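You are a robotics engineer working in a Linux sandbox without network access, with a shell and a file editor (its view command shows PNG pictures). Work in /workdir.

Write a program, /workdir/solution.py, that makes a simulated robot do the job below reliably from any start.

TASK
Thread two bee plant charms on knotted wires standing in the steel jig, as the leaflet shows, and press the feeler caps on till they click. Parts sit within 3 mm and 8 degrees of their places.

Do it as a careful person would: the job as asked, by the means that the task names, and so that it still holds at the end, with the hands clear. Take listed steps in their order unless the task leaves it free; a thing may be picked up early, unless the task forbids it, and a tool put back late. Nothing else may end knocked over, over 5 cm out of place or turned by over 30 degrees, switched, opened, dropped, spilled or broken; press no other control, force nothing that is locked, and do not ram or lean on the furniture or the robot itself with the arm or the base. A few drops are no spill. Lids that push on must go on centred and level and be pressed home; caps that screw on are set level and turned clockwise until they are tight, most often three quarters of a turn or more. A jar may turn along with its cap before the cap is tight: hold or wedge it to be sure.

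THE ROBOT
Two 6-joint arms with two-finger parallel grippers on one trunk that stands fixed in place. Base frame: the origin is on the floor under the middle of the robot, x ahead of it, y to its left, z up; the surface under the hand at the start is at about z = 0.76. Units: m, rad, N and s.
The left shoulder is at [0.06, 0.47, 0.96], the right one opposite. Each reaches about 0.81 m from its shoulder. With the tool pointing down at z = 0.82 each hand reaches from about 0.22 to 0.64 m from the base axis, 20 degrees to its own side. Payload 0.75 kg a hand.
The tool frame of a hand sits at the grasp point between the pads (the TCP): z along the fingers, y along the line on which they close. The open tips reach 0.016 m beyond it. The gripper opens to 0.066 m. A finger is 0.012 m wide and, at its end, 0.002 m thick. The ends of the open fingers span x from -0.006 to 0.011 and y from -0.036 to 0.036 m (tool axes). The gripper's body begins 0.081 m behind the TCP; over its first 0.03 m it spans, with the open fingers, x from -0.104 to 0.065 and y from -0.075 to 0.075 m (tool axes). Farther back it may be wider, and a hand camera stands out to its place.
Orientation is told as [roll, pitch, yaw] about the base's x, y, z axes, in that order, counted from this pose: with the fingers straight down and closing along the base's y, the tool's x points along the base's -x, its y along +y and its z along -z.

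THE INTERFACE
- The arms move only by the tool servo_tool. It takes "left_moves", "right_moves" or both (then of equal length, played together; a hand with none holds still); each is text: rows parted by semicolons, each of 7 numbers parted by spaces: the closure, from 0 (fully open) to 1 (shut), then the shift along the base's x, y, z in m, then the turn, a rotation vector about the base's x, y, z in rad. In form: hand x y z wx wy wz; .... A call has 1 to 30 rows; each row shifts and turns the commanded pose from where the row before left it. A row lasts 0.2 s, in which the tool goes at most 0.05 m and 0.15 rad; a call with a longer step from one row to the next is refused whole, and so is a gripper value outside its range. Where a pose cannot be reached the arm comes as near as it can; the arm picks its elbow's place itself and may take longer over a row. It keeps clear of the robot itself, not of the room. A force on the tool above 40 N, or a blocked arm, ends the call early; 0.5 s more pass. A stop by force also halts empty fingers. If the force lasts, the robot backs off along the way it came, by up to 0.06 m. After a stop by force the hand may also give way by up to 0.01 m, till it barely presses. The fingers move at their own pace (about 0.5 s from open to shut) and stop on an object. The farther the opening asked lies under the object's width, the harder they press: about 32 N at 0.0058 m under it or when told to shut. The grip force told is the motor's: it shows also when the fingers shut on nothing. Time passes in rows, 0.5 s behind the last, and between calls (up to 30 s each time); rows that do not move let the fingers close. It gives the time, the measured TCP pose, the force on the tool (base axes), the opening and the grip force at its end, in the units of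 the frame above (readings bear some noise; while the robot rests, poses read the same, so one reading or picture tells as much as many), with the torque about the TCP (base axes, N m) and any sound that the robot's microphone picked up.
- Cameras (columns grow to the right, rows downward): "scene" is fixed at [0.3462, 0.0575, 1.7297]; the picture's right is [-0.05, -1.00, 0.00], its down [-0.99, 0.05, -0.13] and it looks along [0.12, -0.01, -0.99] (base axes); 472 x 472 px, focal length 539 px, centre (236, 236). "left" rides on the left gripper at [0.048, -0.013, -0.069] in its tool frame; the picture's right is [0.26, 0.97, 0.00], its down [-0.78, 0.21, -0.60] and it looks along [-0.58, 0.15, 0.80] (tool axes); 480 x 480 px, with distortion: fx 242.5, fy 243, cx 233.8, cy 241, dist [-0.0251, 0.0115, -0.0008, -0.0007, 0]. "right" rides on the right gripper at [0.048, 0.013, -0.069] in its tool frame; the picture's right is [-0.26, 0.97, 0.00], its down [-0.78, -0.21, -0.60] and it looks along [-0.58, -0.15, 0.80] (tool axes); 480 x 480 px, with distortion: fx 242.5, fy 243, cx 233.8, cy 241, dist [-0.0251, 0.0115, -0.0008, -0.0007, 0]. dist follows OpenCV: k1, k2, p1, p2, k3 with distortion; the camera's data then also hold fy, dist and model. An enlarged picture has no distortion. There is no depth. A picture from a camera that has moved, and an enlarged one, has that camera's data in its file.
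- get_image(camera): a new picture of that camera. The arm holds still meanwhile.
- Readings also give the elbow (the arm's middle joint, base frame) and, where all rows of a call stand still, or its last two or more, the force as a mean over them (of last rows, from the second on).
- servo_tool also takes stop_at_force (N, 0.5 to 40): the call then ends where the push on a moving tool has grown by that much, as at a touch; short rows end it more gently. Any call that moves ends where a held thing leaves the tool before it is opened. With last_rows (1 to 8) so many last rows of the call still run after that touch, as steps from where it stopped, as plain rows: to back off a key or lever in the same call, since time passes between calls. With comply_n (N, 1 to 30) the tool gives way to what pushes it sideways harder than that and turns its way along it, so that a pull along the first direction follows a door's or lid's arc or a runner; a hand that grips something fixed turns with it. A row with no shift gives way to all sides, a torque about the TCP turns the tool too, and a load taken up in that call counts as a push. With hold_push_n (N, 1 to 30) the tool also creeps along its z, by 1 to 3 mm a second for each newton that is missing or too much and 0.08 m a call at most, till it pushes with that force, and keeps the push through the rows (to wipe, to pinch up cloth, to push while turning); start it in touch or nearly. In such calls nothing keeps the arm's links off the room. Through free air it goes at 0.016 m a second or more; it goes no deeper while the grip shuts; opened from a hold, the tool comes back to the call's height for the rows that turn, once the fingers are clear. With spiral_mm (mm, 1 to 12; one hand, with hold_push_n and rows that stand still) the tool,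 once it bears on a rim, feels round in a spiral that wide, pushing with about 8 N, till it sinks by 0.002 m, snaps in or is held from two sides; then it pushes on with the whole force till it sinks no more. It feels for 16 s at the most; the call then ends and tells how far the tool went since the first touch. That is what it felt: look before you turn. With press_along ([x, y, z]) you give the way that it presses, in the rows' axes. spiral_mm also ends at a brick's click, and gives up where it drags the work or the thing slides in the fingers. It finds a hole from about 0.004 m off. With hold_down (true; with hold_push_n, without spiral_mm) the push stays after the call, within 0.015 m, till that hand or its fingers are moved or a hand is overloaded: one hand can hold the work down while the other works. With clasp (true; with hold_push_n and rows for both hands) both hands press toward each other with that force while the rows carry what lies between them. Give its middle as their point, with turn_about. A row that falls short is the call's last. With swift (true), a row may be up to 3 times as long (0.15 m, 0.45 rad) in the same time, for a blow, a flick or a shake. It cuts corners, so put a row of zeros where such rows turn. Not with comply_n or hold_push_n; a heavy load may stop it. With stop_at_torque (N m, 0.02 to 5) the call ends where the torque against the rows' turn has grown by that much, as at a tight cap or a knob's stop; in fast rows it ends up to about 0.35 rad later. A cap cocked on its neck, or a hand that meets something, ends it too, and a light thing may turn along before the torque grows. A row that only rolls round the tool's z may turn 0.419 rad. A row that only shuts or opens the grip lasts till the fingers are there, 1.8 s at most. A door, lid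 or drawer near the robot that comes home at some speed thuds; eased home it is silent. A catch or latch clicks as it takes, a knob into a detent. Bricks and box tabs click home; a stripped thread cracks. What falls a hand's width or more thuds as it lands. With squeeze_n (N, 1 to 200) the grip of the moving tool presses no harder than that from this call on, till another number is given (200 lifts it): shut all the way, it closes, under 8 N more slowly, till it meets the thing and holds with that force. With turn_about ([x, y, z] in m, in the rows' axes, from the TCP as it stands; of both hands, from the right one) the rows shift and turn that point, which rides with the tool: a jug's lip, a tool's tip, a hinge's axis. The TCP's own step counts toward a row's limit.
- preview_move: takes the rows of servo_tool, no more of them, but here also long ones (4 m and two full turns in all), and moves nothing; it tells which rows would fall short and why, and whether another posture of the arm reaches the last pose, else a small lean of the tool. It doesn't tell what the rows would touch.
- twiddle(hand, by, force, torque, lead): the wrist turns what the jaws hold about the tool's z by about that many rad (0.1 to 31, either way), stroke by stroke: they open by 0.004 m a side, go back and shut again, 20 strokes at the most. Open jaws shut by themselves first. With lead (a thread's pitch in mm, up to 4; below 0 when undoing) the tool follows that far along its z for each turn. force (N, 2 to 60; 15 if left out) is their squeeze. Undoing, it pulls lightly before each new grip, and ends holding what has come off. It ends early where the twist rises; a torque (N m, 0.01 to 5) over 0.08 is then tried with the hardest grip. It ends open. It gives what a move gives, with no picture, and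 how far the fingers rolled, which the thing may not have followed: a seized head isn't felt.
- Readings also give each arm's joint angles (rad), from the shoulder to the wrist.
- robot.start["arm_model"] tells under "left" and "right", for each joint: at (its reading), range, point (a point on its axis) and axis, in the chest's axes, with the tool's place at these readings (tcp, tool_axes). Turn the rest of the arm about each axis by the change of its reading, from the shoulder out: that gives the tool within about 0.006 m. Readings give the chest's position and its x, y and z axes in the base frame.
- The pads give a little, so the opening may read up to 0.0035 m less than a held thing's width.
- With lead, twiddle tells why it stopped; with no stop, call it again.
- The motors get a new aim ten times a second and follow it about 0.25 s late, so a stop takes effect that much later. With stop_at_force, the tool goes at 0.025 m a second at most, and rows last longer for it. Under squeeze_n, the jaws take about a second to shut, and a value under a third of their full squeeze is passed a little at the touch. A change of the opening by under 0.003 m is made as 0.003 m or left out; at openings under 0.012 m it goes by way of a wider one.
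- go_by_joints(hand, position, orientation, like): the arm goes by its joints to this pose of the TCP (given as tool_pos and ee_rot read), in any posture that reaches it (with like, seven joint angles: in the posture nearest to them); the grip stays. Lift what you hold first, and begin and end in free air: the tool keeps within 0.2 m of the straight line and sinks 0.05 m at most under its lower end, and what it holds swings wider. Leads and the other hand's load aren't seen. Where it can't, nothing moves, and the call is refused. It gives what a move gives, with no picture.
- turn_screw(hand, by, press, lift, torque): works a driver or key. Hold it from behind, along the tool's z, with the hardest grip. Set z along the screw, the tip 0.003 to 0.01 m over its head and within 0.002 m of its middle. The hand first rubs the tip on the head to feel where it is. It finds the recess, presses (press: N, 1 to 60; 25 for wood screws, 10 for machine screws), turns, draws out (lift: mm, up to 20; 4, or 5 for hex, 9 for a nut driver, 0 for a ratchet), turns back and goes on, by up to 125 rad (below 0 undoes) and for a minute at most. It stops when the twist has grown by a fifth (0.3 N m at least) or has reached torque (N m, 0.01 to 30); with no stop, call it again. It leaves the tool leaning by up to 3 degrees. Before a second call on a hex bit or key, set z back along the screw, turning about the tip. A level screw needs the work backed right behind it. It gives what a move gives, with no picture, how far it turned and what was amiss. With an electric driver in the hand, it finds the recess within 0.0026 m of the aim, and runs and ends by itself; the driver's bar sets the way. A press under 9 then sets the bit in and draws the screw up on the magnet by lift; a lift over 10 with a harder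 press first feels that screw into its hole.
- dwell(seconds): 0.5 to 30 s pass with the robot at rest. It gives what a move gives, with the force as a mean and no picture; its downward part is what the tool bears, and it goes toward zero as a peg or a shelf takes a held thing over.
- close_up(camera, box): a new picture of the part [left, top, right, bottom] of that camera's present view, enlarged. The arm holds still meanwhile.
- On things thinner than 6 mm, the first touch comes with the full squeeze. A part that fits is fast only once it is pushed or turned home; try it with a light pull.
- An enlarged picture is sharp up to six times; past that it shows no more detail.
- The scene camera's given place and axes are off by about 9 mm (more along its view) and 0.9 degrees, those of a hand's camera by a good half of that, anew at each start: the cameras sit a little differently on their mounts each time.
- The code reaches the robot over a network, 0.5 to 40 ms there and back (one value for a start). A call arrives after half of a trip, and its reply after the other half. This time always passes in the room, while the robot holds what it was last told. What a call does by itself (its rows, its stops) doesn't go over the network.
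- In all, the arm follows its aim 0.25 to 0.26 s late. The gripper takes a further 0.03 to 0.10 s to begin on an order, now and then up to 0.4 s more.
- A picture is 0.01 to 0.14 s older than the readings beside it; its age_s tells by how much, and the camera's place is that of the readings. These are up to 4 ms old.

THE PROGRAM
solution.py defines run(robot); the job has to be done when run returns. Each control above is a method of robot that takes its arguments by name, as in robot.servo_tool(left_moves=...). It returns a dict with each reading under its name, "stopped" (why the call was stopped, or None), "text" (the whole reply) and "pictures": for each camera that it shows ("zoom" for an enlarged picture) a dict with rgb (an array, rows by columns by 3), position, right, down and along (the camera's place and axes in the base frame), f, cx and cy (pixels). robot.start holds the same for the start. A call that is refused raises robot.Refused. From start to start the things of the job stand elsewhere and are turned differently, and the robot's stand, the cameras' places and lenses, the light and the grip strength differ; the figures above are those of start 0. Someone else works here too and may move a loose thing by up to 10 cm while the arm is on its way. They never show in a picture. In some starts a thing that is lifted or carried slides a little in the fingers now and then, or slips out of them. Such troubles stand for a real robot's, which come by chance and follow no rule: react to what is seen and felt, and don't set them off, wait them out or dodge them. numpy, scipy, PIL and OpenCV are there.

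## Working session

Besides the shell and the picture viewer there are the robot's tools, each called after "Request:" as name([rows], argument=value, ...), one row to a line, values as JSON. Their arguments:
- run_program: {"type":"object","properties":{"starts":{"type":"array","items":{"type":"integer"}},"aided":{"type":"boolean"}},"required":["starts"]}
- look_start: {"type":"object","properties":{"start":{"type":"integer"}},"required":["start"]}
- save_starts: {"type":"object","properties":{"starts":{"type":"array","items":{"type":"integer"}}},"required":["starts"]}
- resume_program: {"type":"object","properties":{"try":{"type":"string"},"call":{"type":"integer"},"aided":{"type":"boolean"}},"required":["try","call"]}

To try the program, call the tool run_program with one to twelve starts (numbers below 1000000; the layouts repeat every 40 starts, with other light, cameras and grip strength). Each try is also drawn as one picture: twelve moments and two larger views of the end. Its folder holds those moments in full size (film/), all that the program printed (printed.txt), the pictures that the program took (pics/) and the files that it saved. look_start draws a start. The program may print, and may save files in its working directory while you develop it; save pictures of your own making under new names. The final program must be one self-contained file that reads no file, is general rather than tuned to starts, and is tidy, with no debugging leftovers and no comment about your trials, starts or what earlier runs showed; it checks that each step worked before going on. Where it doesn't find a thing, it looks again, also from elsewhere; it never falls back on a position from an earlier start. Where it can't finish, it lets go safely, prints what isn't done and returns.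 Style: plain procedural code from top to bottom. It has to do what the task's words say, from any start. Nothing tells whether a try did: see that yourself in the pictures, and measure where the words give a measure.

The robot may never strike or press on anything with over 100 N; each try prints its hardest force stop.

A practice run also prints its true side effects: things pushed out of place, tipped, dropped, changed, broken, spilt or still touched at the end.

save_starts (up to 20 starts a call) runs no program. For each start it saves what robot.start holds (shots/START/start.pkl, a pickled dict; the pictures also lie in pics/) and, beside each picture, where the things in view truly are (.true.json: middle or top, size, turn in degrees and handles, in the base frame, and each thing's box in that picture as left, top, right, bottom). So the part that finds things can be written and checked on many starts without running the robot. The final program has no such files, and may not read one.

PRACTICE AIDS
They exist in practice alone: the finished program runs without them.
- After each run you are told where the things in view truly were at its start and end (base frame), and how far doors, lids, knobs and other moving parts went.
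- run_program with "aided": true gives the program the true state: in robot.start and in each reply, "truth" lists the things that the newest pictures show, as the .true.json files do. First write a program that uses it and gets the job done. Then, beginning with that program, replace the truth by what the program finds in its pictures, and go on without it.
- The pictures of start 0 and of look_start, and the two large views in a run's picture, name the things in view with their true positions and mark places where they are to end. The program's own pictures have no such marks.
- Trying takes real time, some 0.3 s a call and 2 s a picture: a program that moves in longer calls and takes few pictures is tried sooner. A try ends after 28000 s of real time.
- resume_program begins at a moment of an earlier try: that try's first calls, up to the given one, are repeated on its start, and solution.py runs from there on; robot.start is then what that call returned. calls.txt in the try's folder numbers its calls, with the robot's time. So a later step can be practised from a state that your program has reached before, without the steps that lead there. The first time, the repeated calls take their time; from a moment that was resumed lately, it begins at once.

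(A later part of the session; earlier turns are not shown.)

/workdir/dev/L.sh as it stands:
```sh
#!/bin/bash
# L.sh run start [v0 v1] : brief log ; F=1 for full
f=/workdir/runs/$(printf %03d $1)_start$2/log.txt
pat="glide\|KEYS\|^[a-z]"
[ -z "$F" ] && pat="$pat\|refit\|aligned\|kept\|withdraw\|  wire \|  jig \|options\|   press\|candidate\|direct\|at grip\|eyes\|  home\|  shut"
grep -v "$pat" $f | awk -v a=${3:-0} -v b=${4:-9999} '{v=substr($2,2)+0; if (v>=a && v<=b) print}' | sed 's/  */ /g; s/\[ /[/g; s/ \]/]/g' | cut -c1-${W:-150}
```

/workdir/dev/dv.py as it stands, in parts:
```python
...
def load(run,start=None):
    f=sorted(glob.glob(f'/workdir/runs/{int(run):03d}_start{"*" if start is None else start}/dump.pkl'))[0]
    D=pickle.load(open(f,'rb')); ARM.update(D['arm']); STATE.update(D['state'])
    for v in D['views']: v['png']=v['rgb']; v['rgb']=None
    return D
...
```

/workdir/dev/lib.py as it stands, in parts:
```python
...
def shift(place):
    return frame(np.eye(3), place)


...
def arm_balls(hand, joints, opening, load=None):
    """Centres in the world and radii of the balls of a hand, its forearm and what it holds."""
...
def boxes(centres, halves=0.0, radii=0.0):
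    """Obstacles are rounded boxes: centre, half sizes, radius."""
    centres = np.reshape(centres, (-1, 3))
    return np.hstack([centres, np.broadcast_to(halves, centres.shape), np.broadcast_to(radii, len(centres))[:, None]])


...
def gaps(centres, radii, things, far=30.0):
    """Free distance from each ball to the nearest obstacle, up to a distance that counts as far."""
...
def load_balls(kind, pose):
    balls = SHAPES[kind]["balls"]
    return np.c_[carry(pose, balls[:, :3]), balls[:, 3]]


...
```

View /workdir/runs/027_start3/film.png

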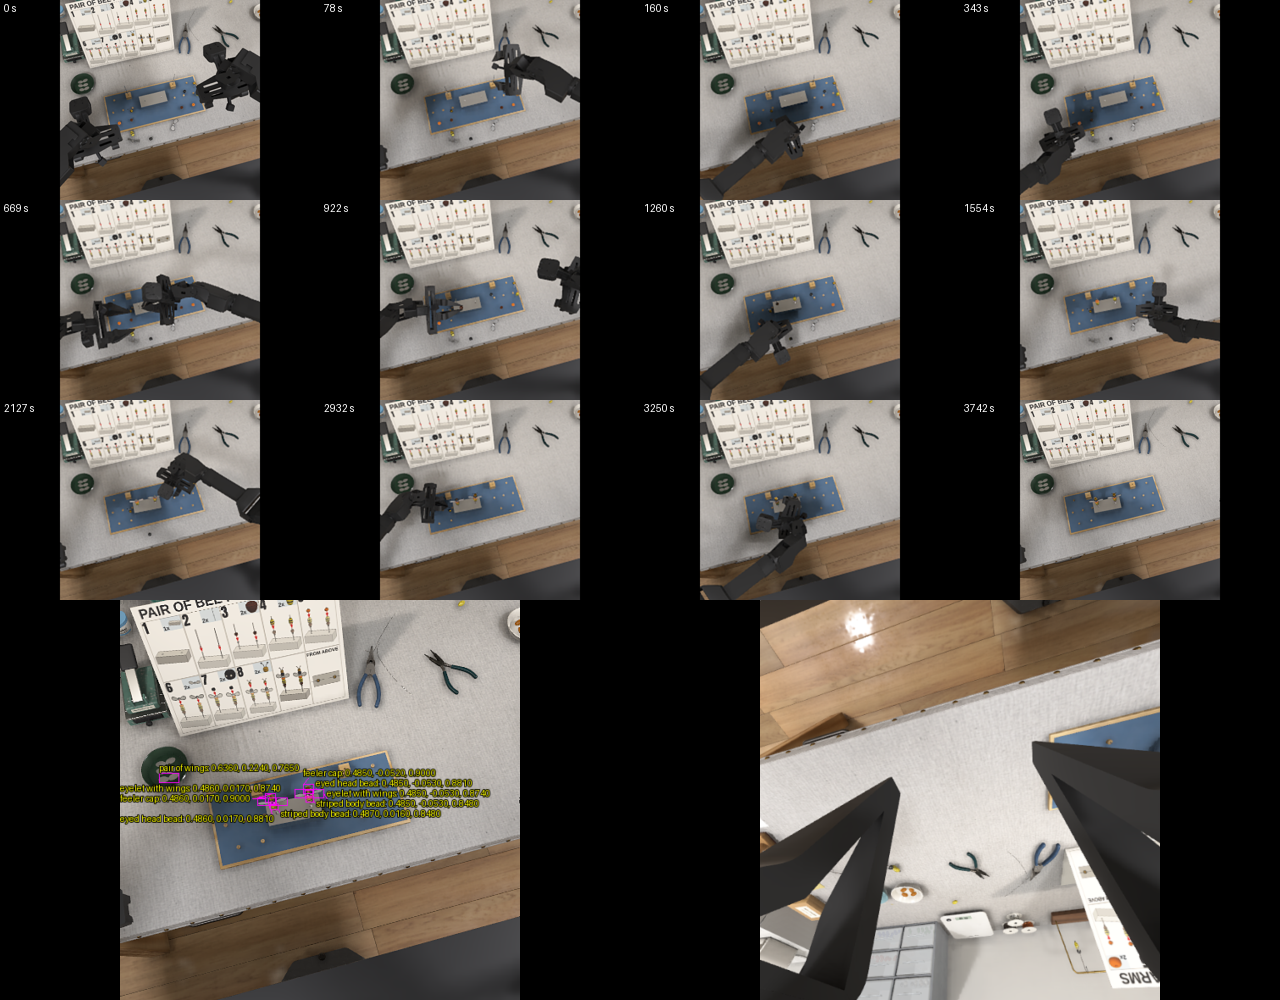

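```bash
cd /workdir; ls runs/027_start3/film; ls shots | head -3; head -c 900 shots/3/pics/000_scene.true.json
```

```text
00_0s.png
01_78s.png
02_160s.png
03_343s.png
04_669s.png
05_922s.png
06_1260s.png
07_1554s.png
08_2127s.png
09_2932s.png
10_3250s.png
11_3742s.png
0
1
10
{"time_s": 0.0, "things": [{"name": "tail bead", "centre": [0.445, 0.055, 0.78], "size": [0.012, 0.012, 0.01], "yaw": -90.0, "tilt": 0, "foot_top_z": [0.775, 0.784], "box": [165, 280, 172, 287]}, {"name": "striped body bead", "centre": [0.394, 0.065, 0.767], "size": [0.014, 0.014, 0.022], "yaw": 104.0, "tilt": 85, "foot_top_z": [0.756, 0.777], "box": [166, 309, 175, 322]}, {"name": "collar bead", "centre": [0.445, 0.105, 0.779], "size": [0.014, 0.014, 0.008], "yaw": -90.0, "tilt": 0, "foot_top_z": [0.775, 0.783], "box": [136, 287, 144, 295]}, {"name": "eyelet with wings", "centre": [0.363, 0.069, 0.769], "size": [0.056, 0.009, 0.018], "yaw": 67.0, "tilt": 0, "foot_top_z": [0.76, 0.778], "box": [156, 330, 188, 337]}, {"name": "eyed head bead", "centre": [0.512, -0.188, 0.776], "size": [0.014, 0.014, 0.012], "yaw": -39.0, "tilt": 0, "foot_top_z": [0.77, 0.782], "box": [290, 212, 298, 220]}
```

```bash
cd /workdir; W=120 dev/L.sh 27 3 | grep -v "studied\|grasp\| thread " | awk '$1<3000' | head -150
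```

```text
 41.0 v8 pad left [-0.05 -0.44 -0.1] 0.62
 41.0 v8 calibrated left 8 [0.8 1.6 0.8 1.1 0.7 1.5 1.4 1.5] [3. -12. 0. -20. -11. 75.] [-4.8 2.04 0.97 0.91 -4.76 0.23]
 85.1 v16 pad right [0.02 0.21 0.22] 0.63
 85.1 v16 calibrated right 8 [1.3 1.2 1.1 0.7 1. 1.8 1.1 1.] [-2. -7. 0. 21. 22. -78.] [6.66 -6.38 -0.85 1.09 -3.57 1.57
 108.0 v18 inspect body [-101.01 114.63 6.56] yaw -85.6 tilt 85.2 0.78 [0.78 0.77] 149 [32. 18. 27. 22. 33. 8. 9.]
 131.8 v20 inspect body [-9.71 -185.63 21.24] yaw 2.5 tilt 0.7 0.75 [0.68 0.82] 142 [18. 5. 31. 21. 47. 0. 19.]
 154.1 v22 inspect cap [-10.1 97.32 16.] yaw -157.9 tilt 104.7 0.85 [0.84 0.84] 143 [47. 20. 13. 7. 10. 5. 20. 20.]
 170.8 v24 inspect head [-139.08 47.62 6.96] yaw 128.1 tilt 167.0 0.68 [0.66 0.7] 74 [47. 7. 0. 11. 9.]
 233.8 v30 inspect cap [42.85 -187.71 16.35] yaw -156.8 tilt 107.0 0.85 [0.83 0.85] 133 [46. 10. 10. 7. 8. 6. 22. 24.]
 256.8 v32 inspect head [-130.04 119.46 2.53] yaw -28.1 tilt 82.8 0.36 [0.39 0.31] 14 [-2. -0. 2. 2. 12.]
 265.6 v34 inspect wings [-130.78 119.32 6.6] yaw 156.6 tilt 0.1 0.66 [0.66 0.66] 124 [25. 0. 18. 1. 11. 17. 16. 17. 18.
 291.5 v36 inspect head [10.64 -130.49 15.08] yaw -6.3 tilt 90.3 0.21 [0.16 0.25] -18 [-12. -4. -3. 4. -1.]
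 300.1 v38 inspect wings [2.74 -129.63 11.1] yaw -152.9 tilt 177.6 0.35 [0.35 0.34] 10 [21. -4. 0. 16. 0. -6. -6. -5. -4
 312.3 v40 inspect wings [-105.78 -55.55 5.18] yaw -37.5 tilt 90.2 0.73 [0.74 0.7] 152 [25. 11. 0. 10. 2. 29. 39. 10. 27
 332.2 v42 inspect head [-20.48 200.06 9.69] yaw 85.5 tilt 122.8 0.36 [0.3 0.41] 7 [-4. 11. 0. 0. 0.]
 343.0 v44 inspect head [-73.71 193.99 12.02] yaw -4.0 tilt 82.7 0.4 [0.43 0.35] 10 [-4. 0. 14. 0. 0.]
 353.6 v46 inspect head [-3.02 194.3 4.78] yaw 3.5 tilt 91.8 0.54 [0.49 0.53] 9 [1. 0. 9. 0. 0.]
 369.9 v48 inspect head [164.23 325.42 8.07] yaw -136.9 tilt 111.3 0.35 [0.51 0.18] 6 [-0. 7. 0. 0. 0.]
 376.1 v48 fell short left [0.93 0.73 0.59 0.05 1.86 0.85] [0.93 0.71 0.65 0.06 1.82 0.84] clock: 376.1

 444.2 v58 inspect head [18.18 -80.44 16.2] yaw 49.8 tilt 0.4 0.84 [0.82 0.84] 126 [49. 0. 22. 23. 32.]
 444.2 v58 ===== wire 0 76
 470.5 v60 inspect wire [51.82 96.96 133.28] yaw 0.0 tilt 1.3 0.79 [0.81 0.74] 147 [136. 11.]
 482.4 v62 inspect wire [52.77 -96.84 133.26] yaw -0.0 tilt 1.2 0.79 [0.81 0.74] 103 [98. 5.]
 571.1 v73 in True [-0.55 -0.16 -6.6] [-1.7, 2.0, 1.3]
 604.5 v74 fell short right [1.09 0.94 1.09 -1.07 0.85 -2.57] [1.06 0.9 1.16 -1.14 0.79 -2.46] clock: 604.5
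 612.7 v75 inspect wire [2.84 37. 135.43] yaw 0.0 tilt 3.0 0.79 [0.81 0.73] 101 [97. 4.]
 612.7 v75 ===== wire 1 97
 743.4 v90 inspect wire [-8.98 67.23 135.16] yaw 0.1 tilt 1.8 0.79 [0.82 0.71] 134 [125. 9.]
 801.7 v99 in True [0.38 0.53 -6.6] [1.9, 2.1, 1.0]
 831.0 v101 inspect wire [-8.32 -3.7 135.09] yaw -2.7 tilt 0.7 0.8 [0.83 0.74] 133 [124. 9.]
 831.0 v101 ===== tail 0 122
 846.5 v103 inspect tail [-49.13 105.77 20.38] yaw 72.9 tilt 0.6 0.76 [0.77 0.73] 86 [27. 0. 24. 18. 18.]
 862.5 v105 inspect tail [-49.6 -103.78 19.57] yaw -4.2 tilt 0.8 0.84 [0.81 0.86] 101 [44. 0. 22. 20. 16.]
 956.6 v116 in True [0.67 -0.73 -4.27] [-2.7, 2.0, -0.1]
1004.6 v118 inspect tail [-6.07 65.14 73.02] yaw -0.7 tilt 0.4 0.77 [0.79 0.74] 75 [41. 0. 12. 11. 12.]
1004.6 v118 ===== tail 1 134
1085.2 v129 in True [0.13 -0.01 -4.35] [-0.9, -2.4, 0.9]
1123.5 v131 inspect tail [-8.59 -4.38 72.59] yaw -5.0 tilt 1.5 0.73 [0.79 0.66] 63 [30. 0. 15. 8. 10.]
1123.5 v131 ===== body 0 142
1193.9 v142 in True [0.46 -0.21 -5.2] [0.4, 0.0, 0.6]
1229.6 v144 inspect body [-9.48 -2.99 88.23] yaw 1.5 tilt 1.2 0.82 [0.78 0.84] 133 [9. 20. 26. 22. 39. 0. 16.]
1229.6 v144 ===== body 1 155
1309.4 v151 SLID
1323.8 v155 in True [-0.14 0.54 -4.77] [-0.6, 0.6, 1.0]
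1366.0 v157 inspect body [-7.51 65.18 88.69] yaw 1.4 tilt 1.2 0.78 [0.75 0.8] 129 [9. 20. 26. 24. 39. 0. 11.]
1366.0 v157 ===== collar 0 168
1374.2 v159 inspect collar [-48.81 155.6 19.85] yaw 3.1 tilt 2.3 0.87 [0.82 0.88] 73 [48. 0. 24.]
1392.3 v161 inspect collar [-49.5 -153.64 19.06] yaw -52.6 tilt 179.2 0.86 [0.84 0.86] 72 [49. 23. 0.]
1485.8 v172 in True [0.02 -0.37 -6.79] [-1.8, 2.1, 1.0]
1525.1 v174 inspect collar [-7.63 63.3 103.76] yaw 0.2 tilt 2.3 0.61 [0.62 0.57] 34 [22. 0. 13.]
1537.9 v176 inspect collar [-7.76 63.11 103.6] yaw -0.6 tilt 176.8 0.77 [0.71 0.8] 52 [31. 20. 0.]
1537.9 v176 ===== collar 1 181
1612.6 v187 SLID
1612.6 v187 in True [1.13 1.73 -1.12] [3.7, 4.8, 6.7]
1630.5 v193 in True [-0.11 0.12 -4.18] [1.8, 4.2, 2.1]
1662.8 v195 inspect collar [-9.4 -2.73 103.69] yaw -4.6 tilt 178.9 0.68 [0.62 0.71] 44 [27. 17. 0.]
1662.8 v195 ===== wings 0 194
1755.0 v206 in True [-0.06 0.11 -4.64] [3.9, -2.3, 0.7]
1800.2 v208 inspect wings [-8.11 65.74 111.99] yaw 176.7 tilt 1.5 0.79 [0.87 0.69] 192 [27. 0. 9. 2. 6. 31. 35. 39. 43.]
1800.2 v208 ===== wings 1 219
1911.8 v219 in True [0.4 -0.42 -6.18] [-1.5, -1.7, 2.6]
1943.9 v221 inspect wings [-10.88 -3.45 111.44] yaw -2.6 tilt 0.7 0.83 [0.86 0.78] 201 [20. 0. 1. 2. 6. 41. 41. 47. 43.]
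1943.9 v221 ===== head 0 255
2020.0 v226 lay down [-122. 50. 6.8] yaw 162.0 tilt 90.0 2.7
2030.8 v226 laid [-121.94 49.51 6.52] yaw 161.8 tilt 89.6 [0.4, -0.9, 1.5]
2058.6 v228 inspect head [-121.02 48.27 6.81] yaw -54.9 tilt 154.0 0.67 [0.67 0.65] 78 [48. 2. 0. 21. 6.]
2133.7 v234 goal blocked right [13.5 -22.09]
2204.9 v243 in True [0.22 -0.29 -4.32] [1.5, 1.5, 1.2]
2230.5 v245 inspect head [-12.02 -4.26 121.86] yaw -2.1 tilt 0.7 0.85 [0.89 0.79] 123 [48. 0. 12. 33. 30.]
2230.5 v245 ===== head 1 316
2307.9 v250 lay down [-68. 254. 6.] yaw -84.0 tilt 0.0 1.3
2321.3 v250 laid [-67.75 253.26 7.83] yaw -84.4 tilt 0.2 [-3.0, 2.7, 5.6]
2345.2 v252 inspect head [-68.15 253.21 6.65] yaw 146.5 tilt 179.1 0.75 [0.76 0.73] 95 [52. 22. 0. 15. 6.]
2462.0 v265 in True [0.79 0.4 -4.1] [5.9, -3.7, 0.7]
2491.7 v267 inspect head [-8.2 64.35 121.62] yaw -4.1 tilt 1.9 0.85 [0.89 0.8] 122 [44. 0. 14. 29. 35.]
2491.7 v267 ===== cap 0 362
2625.2 v276 SLID
2635.7 v278 SLID
2641.1 v280 in True [0.49 -0.06 -4.02] [-1.6, -2.6, 1.5]
2650.2 v280 TEXT ['heard: snap']
2677.1 v282 inspect cap [-11.39 -6.26 133.86] yaw 6.5 tilt 1.3 0.87 [0.85 0.88] 129 [43. 0. 5. 10. 10. 9. 27. 25.]
2677.1 v282 reseat cap is turned by 9 degrees 2.0210993377437478e-13
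2727.6 v287 inspect cap [-11.85 -5.92 133.96] yaw 177.6 tilt 1.5 0.88 [0.87 0.87] 130 [44. 0. 5. 10. 9. 9. 26. 27.]
2727.6 v287 reseat cap is 2.3 mm from its place 2.0210993377437478e-13
2784.5 v292 inspect cap [-11.79 -4.63 133.81] yaw 176.9 tilt 1.3 0.87 [0.87 0.87] 127 [43. 0. 5. 9. 8. 8. 26. 27.]
2784.5 v292 ===== cap 1 399
2887.4 v298 inspect cap [-7.13 103.3 16.86] yaw 27.0 tilt 105.1 0.84 [0.83 0.84] 138 [47. 14. 12. 19. 10. 4. 10. 23.]
2887.4 v298 push cap left [-7.13 103.3 16.86] yaw 27.0 tilt 105.1 -> [-14.91 103.31 16.86] yaw 64.8 tilt 105.1 from [10.
2927.8 v300 pushed to [10.84 109.86 14.69] [0.5, 1.6, 10.2]
2953.4 v302 inspect cap [-6.9 103.46 16.8] yaw 34.9 tilt 104.4 0.84 [0.82 0.84] 121 [47. 14. 11. 17. 10. 3. 2. 18.]
```

```bash
cd /workdir; F=1 W=170 dev/L.sh 27 3 72 90; grep -A14 "604.5 v74 fell" runs/027_start3/log.txt | head -20; cat dev/d1.py; cd dev; python dv.py 27 3 "list(range(71,77))+list(range(80,86))" 0.85 320
```

```text
 571.1 v73 aligned [0. -0.12 -0.84] 0.53 40
 571.1 v73 refit wire [10.17 35.18 152.82] yaw -72.3 tilt 0.2 [-0.02 -0.35 -0. -0.25 0.39 -0.53] [0.7 0.79] 112
 571.1 v73 kept [0.64 0.78] 108 [0.13 0.1]
 571.1 v73 jig [10.43 0.26 0.95] yaw 0.0 tilt 0.0 [0.85 0.69] 271
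 571.1 v73 in True [-0.55 -0.16 -6.6] [-1.7, 2.0, 1.3]
 577.7 v73 home [10.3 34.84 136.7] yaw -72.3 tilt 0.1 [-0.2, 0.8, 2.5]
 578.8 v73 withdraw [-0.2 0.63 0.75] [3.36 3.18 3.87 5.47 6.13 8.29 11.46 15. 15.]
 604.5 v74 fell short right [1.09 0.94 1.09 -1.07 0.85 -2.57] [1.06 0.9 1.16 -1.14 0.79 -2.46] clock: 604.5
 612.7 v75 wire [2.84 37. 135.43] yaw 0.0 tilt 3.0 [0.81 0.73] [138.8 65.6] 101
 612.7 v75 inspect wire [2.84 37. 135.43] yaw 0.0 tilt 3.0 0.79 [0.81 0.73] 101 [97. 4.]
 612.7 v75 ===== wire 1 97
 612.7 v75 options [(0.1, 'right', array([53., -97.]), 1)]
 612.7 v75 grasp wire right [52.77 -96.84 133.26] yaw -0.0 tilt 1.2 width 5 open 14 cost 0.0 tool z [0.62 0.01 -0.78] x [-0.78 0.01 -0.62]
 632.5 v76 refit wire [54.04 -94.62 132.42] yaw -0.0 tilt 1.1 [-0.12 0.01 -0. 1.27 2.22 -0.84] [0.8] 60
 640.6 v77 refit wire [52.99 -94.8 132.79] yaw -0.0 tilt 1.2 [0.02 -0.02 0. 0.19 -0.27 -0.18] [0.84] 63
 645.6 v77 at grip [0.51 0. 0.3] [-3.3, -2.2, 0.8]
 647.5 v77 shut 4.2 15.0
 670.0 v78 aligned [0.21 -0.62 1.04] 0.78 102
 677.7 v79 aligned [0.16 0.54 -0.3] 0.81 78
 677.7 v80 refit wire [-77.48 33.7 268.47] yaw 80.6 tilt 12.7 [1.72 0.09 0.19 0.21 -1.9 -1.05] [0.83 0.84 0.82] 203
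 677.7 v80 studied [-77.48 33.7 268.47] yaw 80.6 tilt 12.7 [-0.32 -1.69 0.24 2.03 -0.46 -0.64] [0.83 0.84 0.82] 203 [201. 2.]
 677.7 v80 direct 0.05555555555555553
 677.7 v80 thread wire right 1 0 tool z [0.59 -0. -0.81] x [-0.81 -0.01 -0.59]
 694.6 v82 aligned [0.91 0.03 0.71] 0.97 50
 694.6 v82 refit wire [10.49 -36.97 179.93] yaw -0.3 tilt 0.8 [0.84 0.11 0.01 0.3 -1.71 0.15] [0.78 0.79] 103
 694.6 v82 kept [0.77 0.79] 99 [0.08 -0.01]
 694.6 v82 jig [8.85 2.22 0.07] yaw 2.2 tilt 0.0 [0.09 0.18] -55
 697.9 v84 aligned [0.85 -0.02 0.78] 0.97 48
 697.9 v84 refit wire [10.53 -36.56 179.98] yaw -0.3 tilt 0.8 [0.72 0.1 0.01 0.21 -1.52 0.16] [0.77 0.8] 102
 697.9 v84 kept [0.79 0.8] 100 [0.03 0.]
 697.9 v84 jig [11.32 2.9 -0.1] yaw 1.3 tilt 0.0 [0.09 0.21] -54
 710.4 v86 jig [14.97 6.74 0.22] yaw 0.1 tilt 0.0 [0.11 0.35] -47
 720.1 v87 jig [14.76 9.36 0.32] yaw -0.4 tilt 0.0 [0.34 0.12] -52
 729.1 v88 jig [-8.42 30.23 0.19] yaw -2.5 tilt 0.0 [0.61 0.82] 309
 743.4 v90 wire [-8.98 67.23 135.16] yaw 0.1 tilt 1.8 [0.82 0.71] [174.8 100.8] 134
 743.4 v90 inspect wire [-8.98 67.23 135.16] yaw 0.1 tilt 1.8 0.79 [0.82 0.71] 134 [125. 9.]
 604.5 v74 fell short right [ 1.09  0.94  1.09 -1.07  0.85 -2.57] [ 1.06  0.9   1.16 -1.14  0.79 -2.46] clock: 604.5
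left_tool_pos: [0.3042, 0.2834, 1.0328]
left_ee_rot: [-0.002, 0.021, -0.067]
left_force: [2.3, -1.7, 0.2]
left_torque: [-0.05, -0.03, 0.0]
left_opening: 0.0133
left_finger_force: 0.1
left_joint angles: [0.644, -0.155, 0.0, 1.836, 0.012, 1.477, 0.576]
left_elbow: [0.07, 0.4621, 1.2661]
r
 612.7 v75   wire [  2.84  37.   135.43] yaw 0.0 tilt 3.0 [0.81 0.73] [138.8  65.6] 101
 612.7 v75 inspect wire [  2.84  37.   135.43] yaw 0.0 tilt 3.0 0.79 [0.81 0.73] 101 [97.  4.]
 612.7 v75 ===== wire 1 97
 612.7 v75 options [(0.1, 'right', array([ 53., -97.]), 1)]
 612.7 v75 grasp wire right [ 52.77 -96.84 133.26] yaw -0.0 tilt 1.2 width 5 open 14 cost 0.0 tool z [ 0.62  0.01 -0.78] x [-0.78  0.01 -0.62]
from dv import *
import sys
D=load(sys.argv[1],sys.argv[2]); t0,t1=map(float,sys.argv[3:5]); prev={}
for h,tw,aim,q,t,st,F,op,ff in D['trace']:
    if t0<=t<=t1 and h in prev:
        a0,q0=prev[h]
        print('%.1f'%t,h[0],'cmd',tw[3:].round(1),'daim',((aim-a0)*1e3).round(0),'dq',((q-q0)*1e3).round(0),'pad',carry(tool_pose(h,q),PAD).round(1),'F',np.array(F).round(0),op)
    prev[h]=(aim,q)
print('q',q0)
```

View /workdir/dev/m.png

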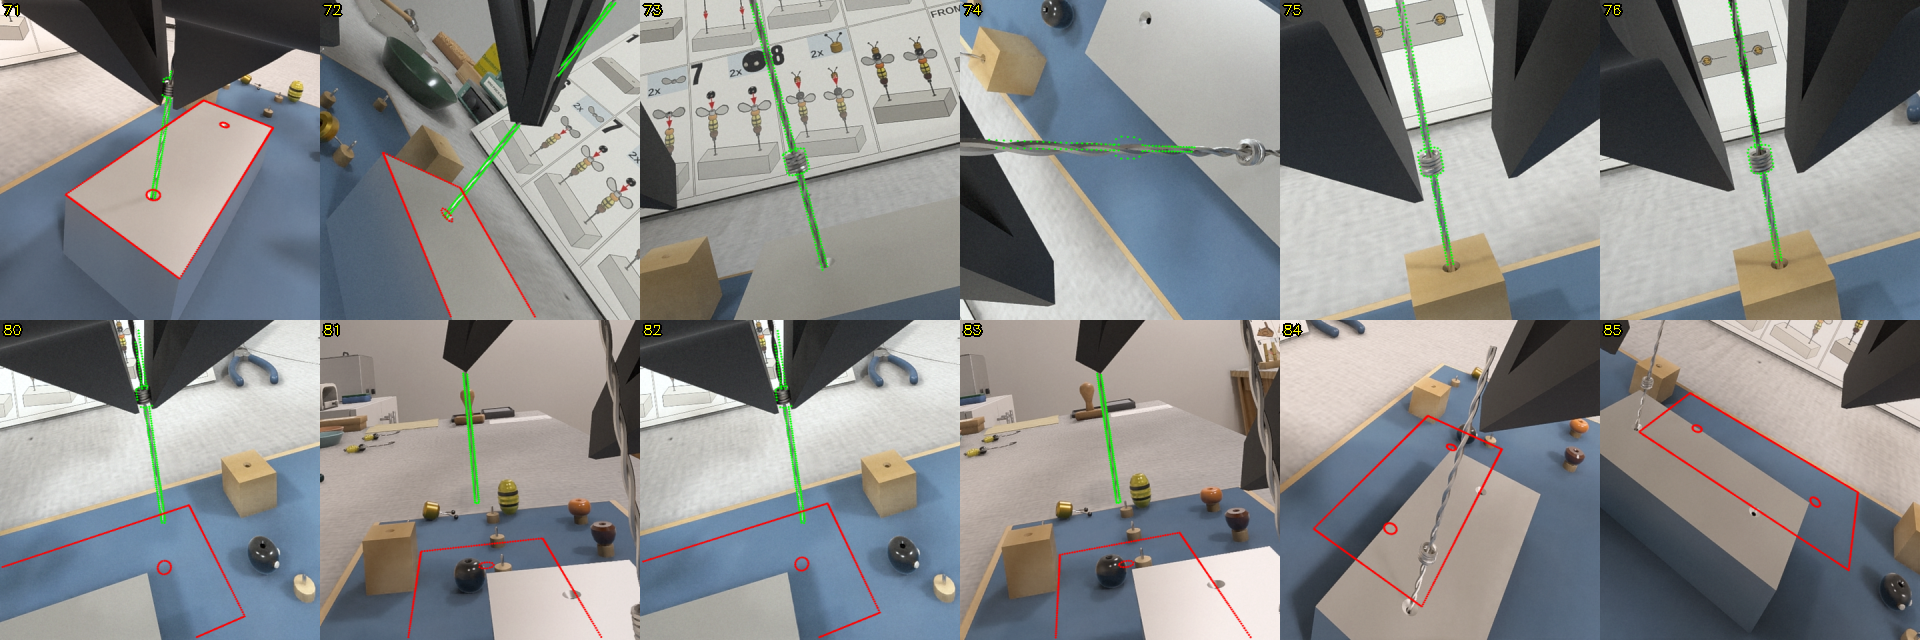

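```bash
cd /workdir/dev; cat > t1.py <<'E'
from dv import *
D=load(27,3); prev=None
W=boxes(load_balls('wire',shift([10,35,135.3]))[:,:3],0,1)
for h,tw,aim,q,t,st,F,op,ff in D['trace']:
    if h=='right':
        if 580<t<615 and prev is not None:
            c,r=arm_balls(h,np.linspace(prev,q,30),op); print(t,q,'min gap on straight path',gaps(c,r,W).min().round(1),'at end',gaps(c[-1],r,W).min().round(1),F[:3])
        prev=q
E
python t1.py; cd ..; W=130 dev/L.sh 27 2 34 | grep -v "studied\| thread " | awk '$1<1400' | head -80
```

```text
593.9 [ 1.02  0.75  1.44 -1.26  0.64  1.87] min gap on straight path 23.4 at end 28.7 [-2.2 -3.3  1. ]
599.6 [ 1.01  0.8   1.27 -1.2   0.72 -0.55] min gap on straight path 0.1 at end 17.8 [-0.4 -8.4  7.3]
604.5 [ 1.09  0.94  1.09 -1.07  0.85 -2.57] min gap on straight path -3.9 at end 14.1 [-1.5 -3.4  0.9]
610.4 [ 1.16  0.67  1.07 -1.05  0.79 -2.44] min gap on straight path 14.1 at end 30.0 [ 0.2 -0.2  1.2]
612.7 [ 1.06  0.92  1.15 -1.14  0.79 -2.47] min gap on straight path -3.0 at end -3.0 [ 0.1 -0.9  2.7]
 247.9 v34 inspect wings [-93.27 -14.86 6.33] yaw -16.3 tilt 110.3 0.85 [0.82 0.87] 215 [35. 10. 8. 10. 5. 42. 45. 23. 37.]
 247.9 v34 ===== wire 0 49
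 247.9 v34 HEMMED wings [-93.27 -14.86 6.33] yaw -16.3 tilt 110.3 3.5520390108611837
 247.9 v34 push wings right [-93.27 -14.86 6.33] yaw -16.3 tilt 110.3 -> [-96.91 -17.14 6.33] yaw -4.0 tilt 110.3 from [-93.48 16.
 286.7 v36 pushed to [-105.36 -2.33 5.21] [5.4, 5.0, -1.4]
 305.0 v38 inspect wings [-91.07 -16.77 5.77] yaw 95.6 tilt 90.7 0.84 [0.83 0.84] 219 [38. 5. 8. 7. 7. 35. 45. 31. 43.]
 305.0 v38 HEMMED wings [-91.07 -16.77 5.77] yaw 95.6 tilt 90.7 inf
 305.0 v38 push wings right [-91.07 -16.77 5.77] yaw 95.6 tilt 90.7 -> [-96.04 -19.96 5.77] yaw 83.5 tilt 90.7 from [-93.03 -50.73
 372.7 v42 pushed to [-93.88 -48.37 3.9] [-3.6, -4.6, 4.9]
 393.1 v44 inspect wings [-91.75 -18.55 5.24] yaw 86.5 tilt 90.7 0.84 [0.82 0.85] 222 [37. 10. 9. 6. 8. 37. 47. 28. 38.]
 393.1 v44 HEMMED wings [-91.75 -18.55 5.24] yaw 86.5 tilt 90.7 inf
 393.1 v44 push wings right [-91.75 -18.55 5.24] yaw 86.5 tilt 90.7 -> [-97.18 -13.41 5.24] yaw 72.0 tilt 90.7 from [-97.39 -42.26
 432.1 v46 pushed to [-107.72 -19.02 4.25] [1.6, 0.5, 2.1]
 455.5 v48 inspect wings [-90.78 -18.45 5.17] yaw 84.5 tilt 90.9 0.82 [0.85 0.79] 215 [38. 0. 13. 4. 8. 38. 46. 27. 41.]
 455.5 v48 HEMMED wings [-90.78 -18.45 5.17] yaw 84.5 tilt 90.9 inf
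 455.5 v48 push wings left [-90.78 -18.45 5.17] yaw 84.5 tilt 90.9 -> [-94.08 -25.9 5.17] yaw 99.2 tilt 90.9 from [-96.04 18.68 8.
 493.1 v50 pushed to [-95.51 -4.63 4.17] [-3.3, 6.2, 0.7]
 517.0 v52 inspect wings [-92.6 -35.1 5.47] yaw -86.7 tilt 90.4 0.8 [0.88 0.66] 182 [30. 4. 4. 5. 7. 17. 37. 37. 39.]
 517.0 v52 HEMMED wings [-92.6 -35.1 5.47] yaw -86.7 tilt 90.4 inf
 517.0 v52 push wings right [-92.6 -35.1 5.47] yaw -86.7 tilt 90.4 -> [-96.69 -31.5 5.47] yaw -102.1 tilt 90.4 from [-92.75 -67.01
 550.2 v54 pushed to [-93.8 -61.3 4.01] [-2.4, -7.2, 4.3]
 572.7 v56 inspect wings [-91.75 -34.17 5.43] yaw -95.3 tilt 91.5 0.77 [0.81 0.71] 177 [32. 7. 7. 7. 6. 23. 40. 21. 34.]
 572.7 v56 HEMMED wings [-91.75 -34.17 5.43] yaw -95.3 tilt 91.5 inf
 572.7 v56 push wings right [-91.75 -34.17 5.43] yaw -95.3 tilt 91.5 -> [-93.76 -41.69 5.43] yaw -84.1 tilt 91.5 from [-89.65 -0.8
 606.1 v58 pushed to [-92.09 -12.95 4.91] [4.1, 6.7, -2.0]
 637.6 v60 inspect wire [52.34 96.52 133.48] yaw 0.0 tilt 1.2 0.8 [0.81 0.77] 133 [121. 12.]
 652.1 v62 inspect wire [52.98 -96.74 133.38] yaw -0.0 tilt 1.4 0.78 [0.81 0.76] 135 [125. 11.]
 652.1 v62 grasp wire left [52.34 96.52 133.48] yaw 0.0 tilt 1.2 width 5 open 14 cost 0.0 tool z [0.62 -0.01 -0.78] x [-0.78 -0.01
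 699.8 v65 no way for right [10.74 10.72]
 741.8 v69 SLID
 754.2 v73 in True [-0.91 -0.28 -5.59] [2.7, -2.3, 0.8]
 781.4 v75 inspect wire [8.89 35.92 135.24] yaw -0.1 tilt 1.4 0.82 [0.84 0.76] 134 [124. 10.]
 781.4 v75 ===== wire 1 153
 789.3 v77 inspect wings [-93.5 -42.74 5.06] yaw -84.8 tilt 90.5 0.82 [0.82 0.82] 209 [36. 0. 15. 3. 8. 39. 45. 26. 36.]
 789.3 v77 HEMMED wings [-93.5 -42.74 5.06] yaw -84.8 tilt 90.5 4.601622178730912
 789.3 v77 push wings right [-93.5 -42.74 5.06] yaw -84.8 tilt 90.5 -> [-98.21 -41.54 5.06] yaw -97.8 tilt 90.5 from [-92.5 -76.9 
 822.0 v79 pushed to [-92.55 -76.55 1.11] [0.0, -1.2, 8.3]
 841.6 v81 inspect wings [-93.15 -43.7 5.45] yaw -87.2 tilt 90.9 0.78 [0.86 0.67] 191 [35. 0. 9. 3. 8. 27. 38. 27. 43.]
 841.6 v81 HEMMED wings [-93.15 -43.7 5.45] yaw -87.2 tilt 90.9 4.753718721137805
 841.6 v81 push wings right [-93.15 -43.7 5.45] yaw -87.2 tilt 90.9 -> [-93.52 -47.75 5.45] yaw -83.1 tilt 90.9 from [-95.73 -6.27
 898.9 v84 pushed to [-107.14 -25.88 5.08] [3.2, 4.7, -2.6]
 914.2 v86 inspect wings [-96.44 -59.1 5.16] yaw -72.5 tilt 90.2 0.87 [0.88 0.84] 233 [36. 10. 8. 6. 8. 44. 45. 34. 42.]
 914.2 v86 grasp wire right [52.98 -96.74 133.38] yaw -0.0 tilt 1.4 width 5 open 14 cost 0.0 tool z [0.8 0.01 -0.59] x [-0.59 0.01
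 995.4 v97 in True [-0.02 -0.29 -4.98] [-0.1, 0.4, 1.8]
1027.5 v99 inspect wire [9.65 -37.03 135.38] yaw 0.1 tilt 1.3 0.81 [0.82 0.78] 135 [124. 12.]
1027.5 v99 ===== tail 0 200
1041.5 v101 inspect tail [-50.03 104.9 20.22] yaw 132.4 tilt 1.2 0.75 [0.75 0.73] 82 [27. 0. 22. 18. 16.]
1059.6 v103 inspect tail [-49.94 -104.96 20.31] yaw 107.3 tilt 0.4 0.82 [0.86 0.74] 96 [35. 0. 25. 19. 18.]
1059.6 v103 grasp tail left [-50.03 104.9 20.22] yaw 132.4 tilt 1.2 width 12 open 21 cost 0.0 tool z [-0.29 -0.54 -0.79] x [0.4 0.
1147.9 v110 SLID
1158.3 v114 in True [-0.44 -1.12 -0.75] [2.3, -2.2, 6.1]
1183.7 v120 in True [-0.38 1.56 -4.68] [2.4, -1.4, 1.7]
1219.1 v122 inspect tail [11.34 34.03 72.94] yaw 0.6 tilt 1.5 0.76 [0.74 0.75] 72 [39. 0. 12. 9. 12.]
1219.1 v122 ===== tail 1 220
1219.1 v122 grasp tail right [-49.94 -104.96 20.31] yaw 107.3 tilt 0.4 width 12 open 21 cost 0.0 tool z [-0.21 0.67 -0.71] x [0.22
1304.3 v133 SLID
1304.3 v133 in True [-0.04 0.12 -4.1] [-1.7, -2.4, 0.0]
1350.5 v135 inspect tail [9.99 -35.86 72.73] yaw -3.9 tilt 0.6 0.81 [0.8 0.8] 84 [41. 0. 17. 14. 13.]
1350.5 v135 ===== body 0 229
1350.5 v135 grasp body left [-109.92 184.03 11.86] yaw -1.0 tilt 0.2 width 14 open 23 cost 0.0 tool z [0.61 -0.01 -0.79] x [-0.79 
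```

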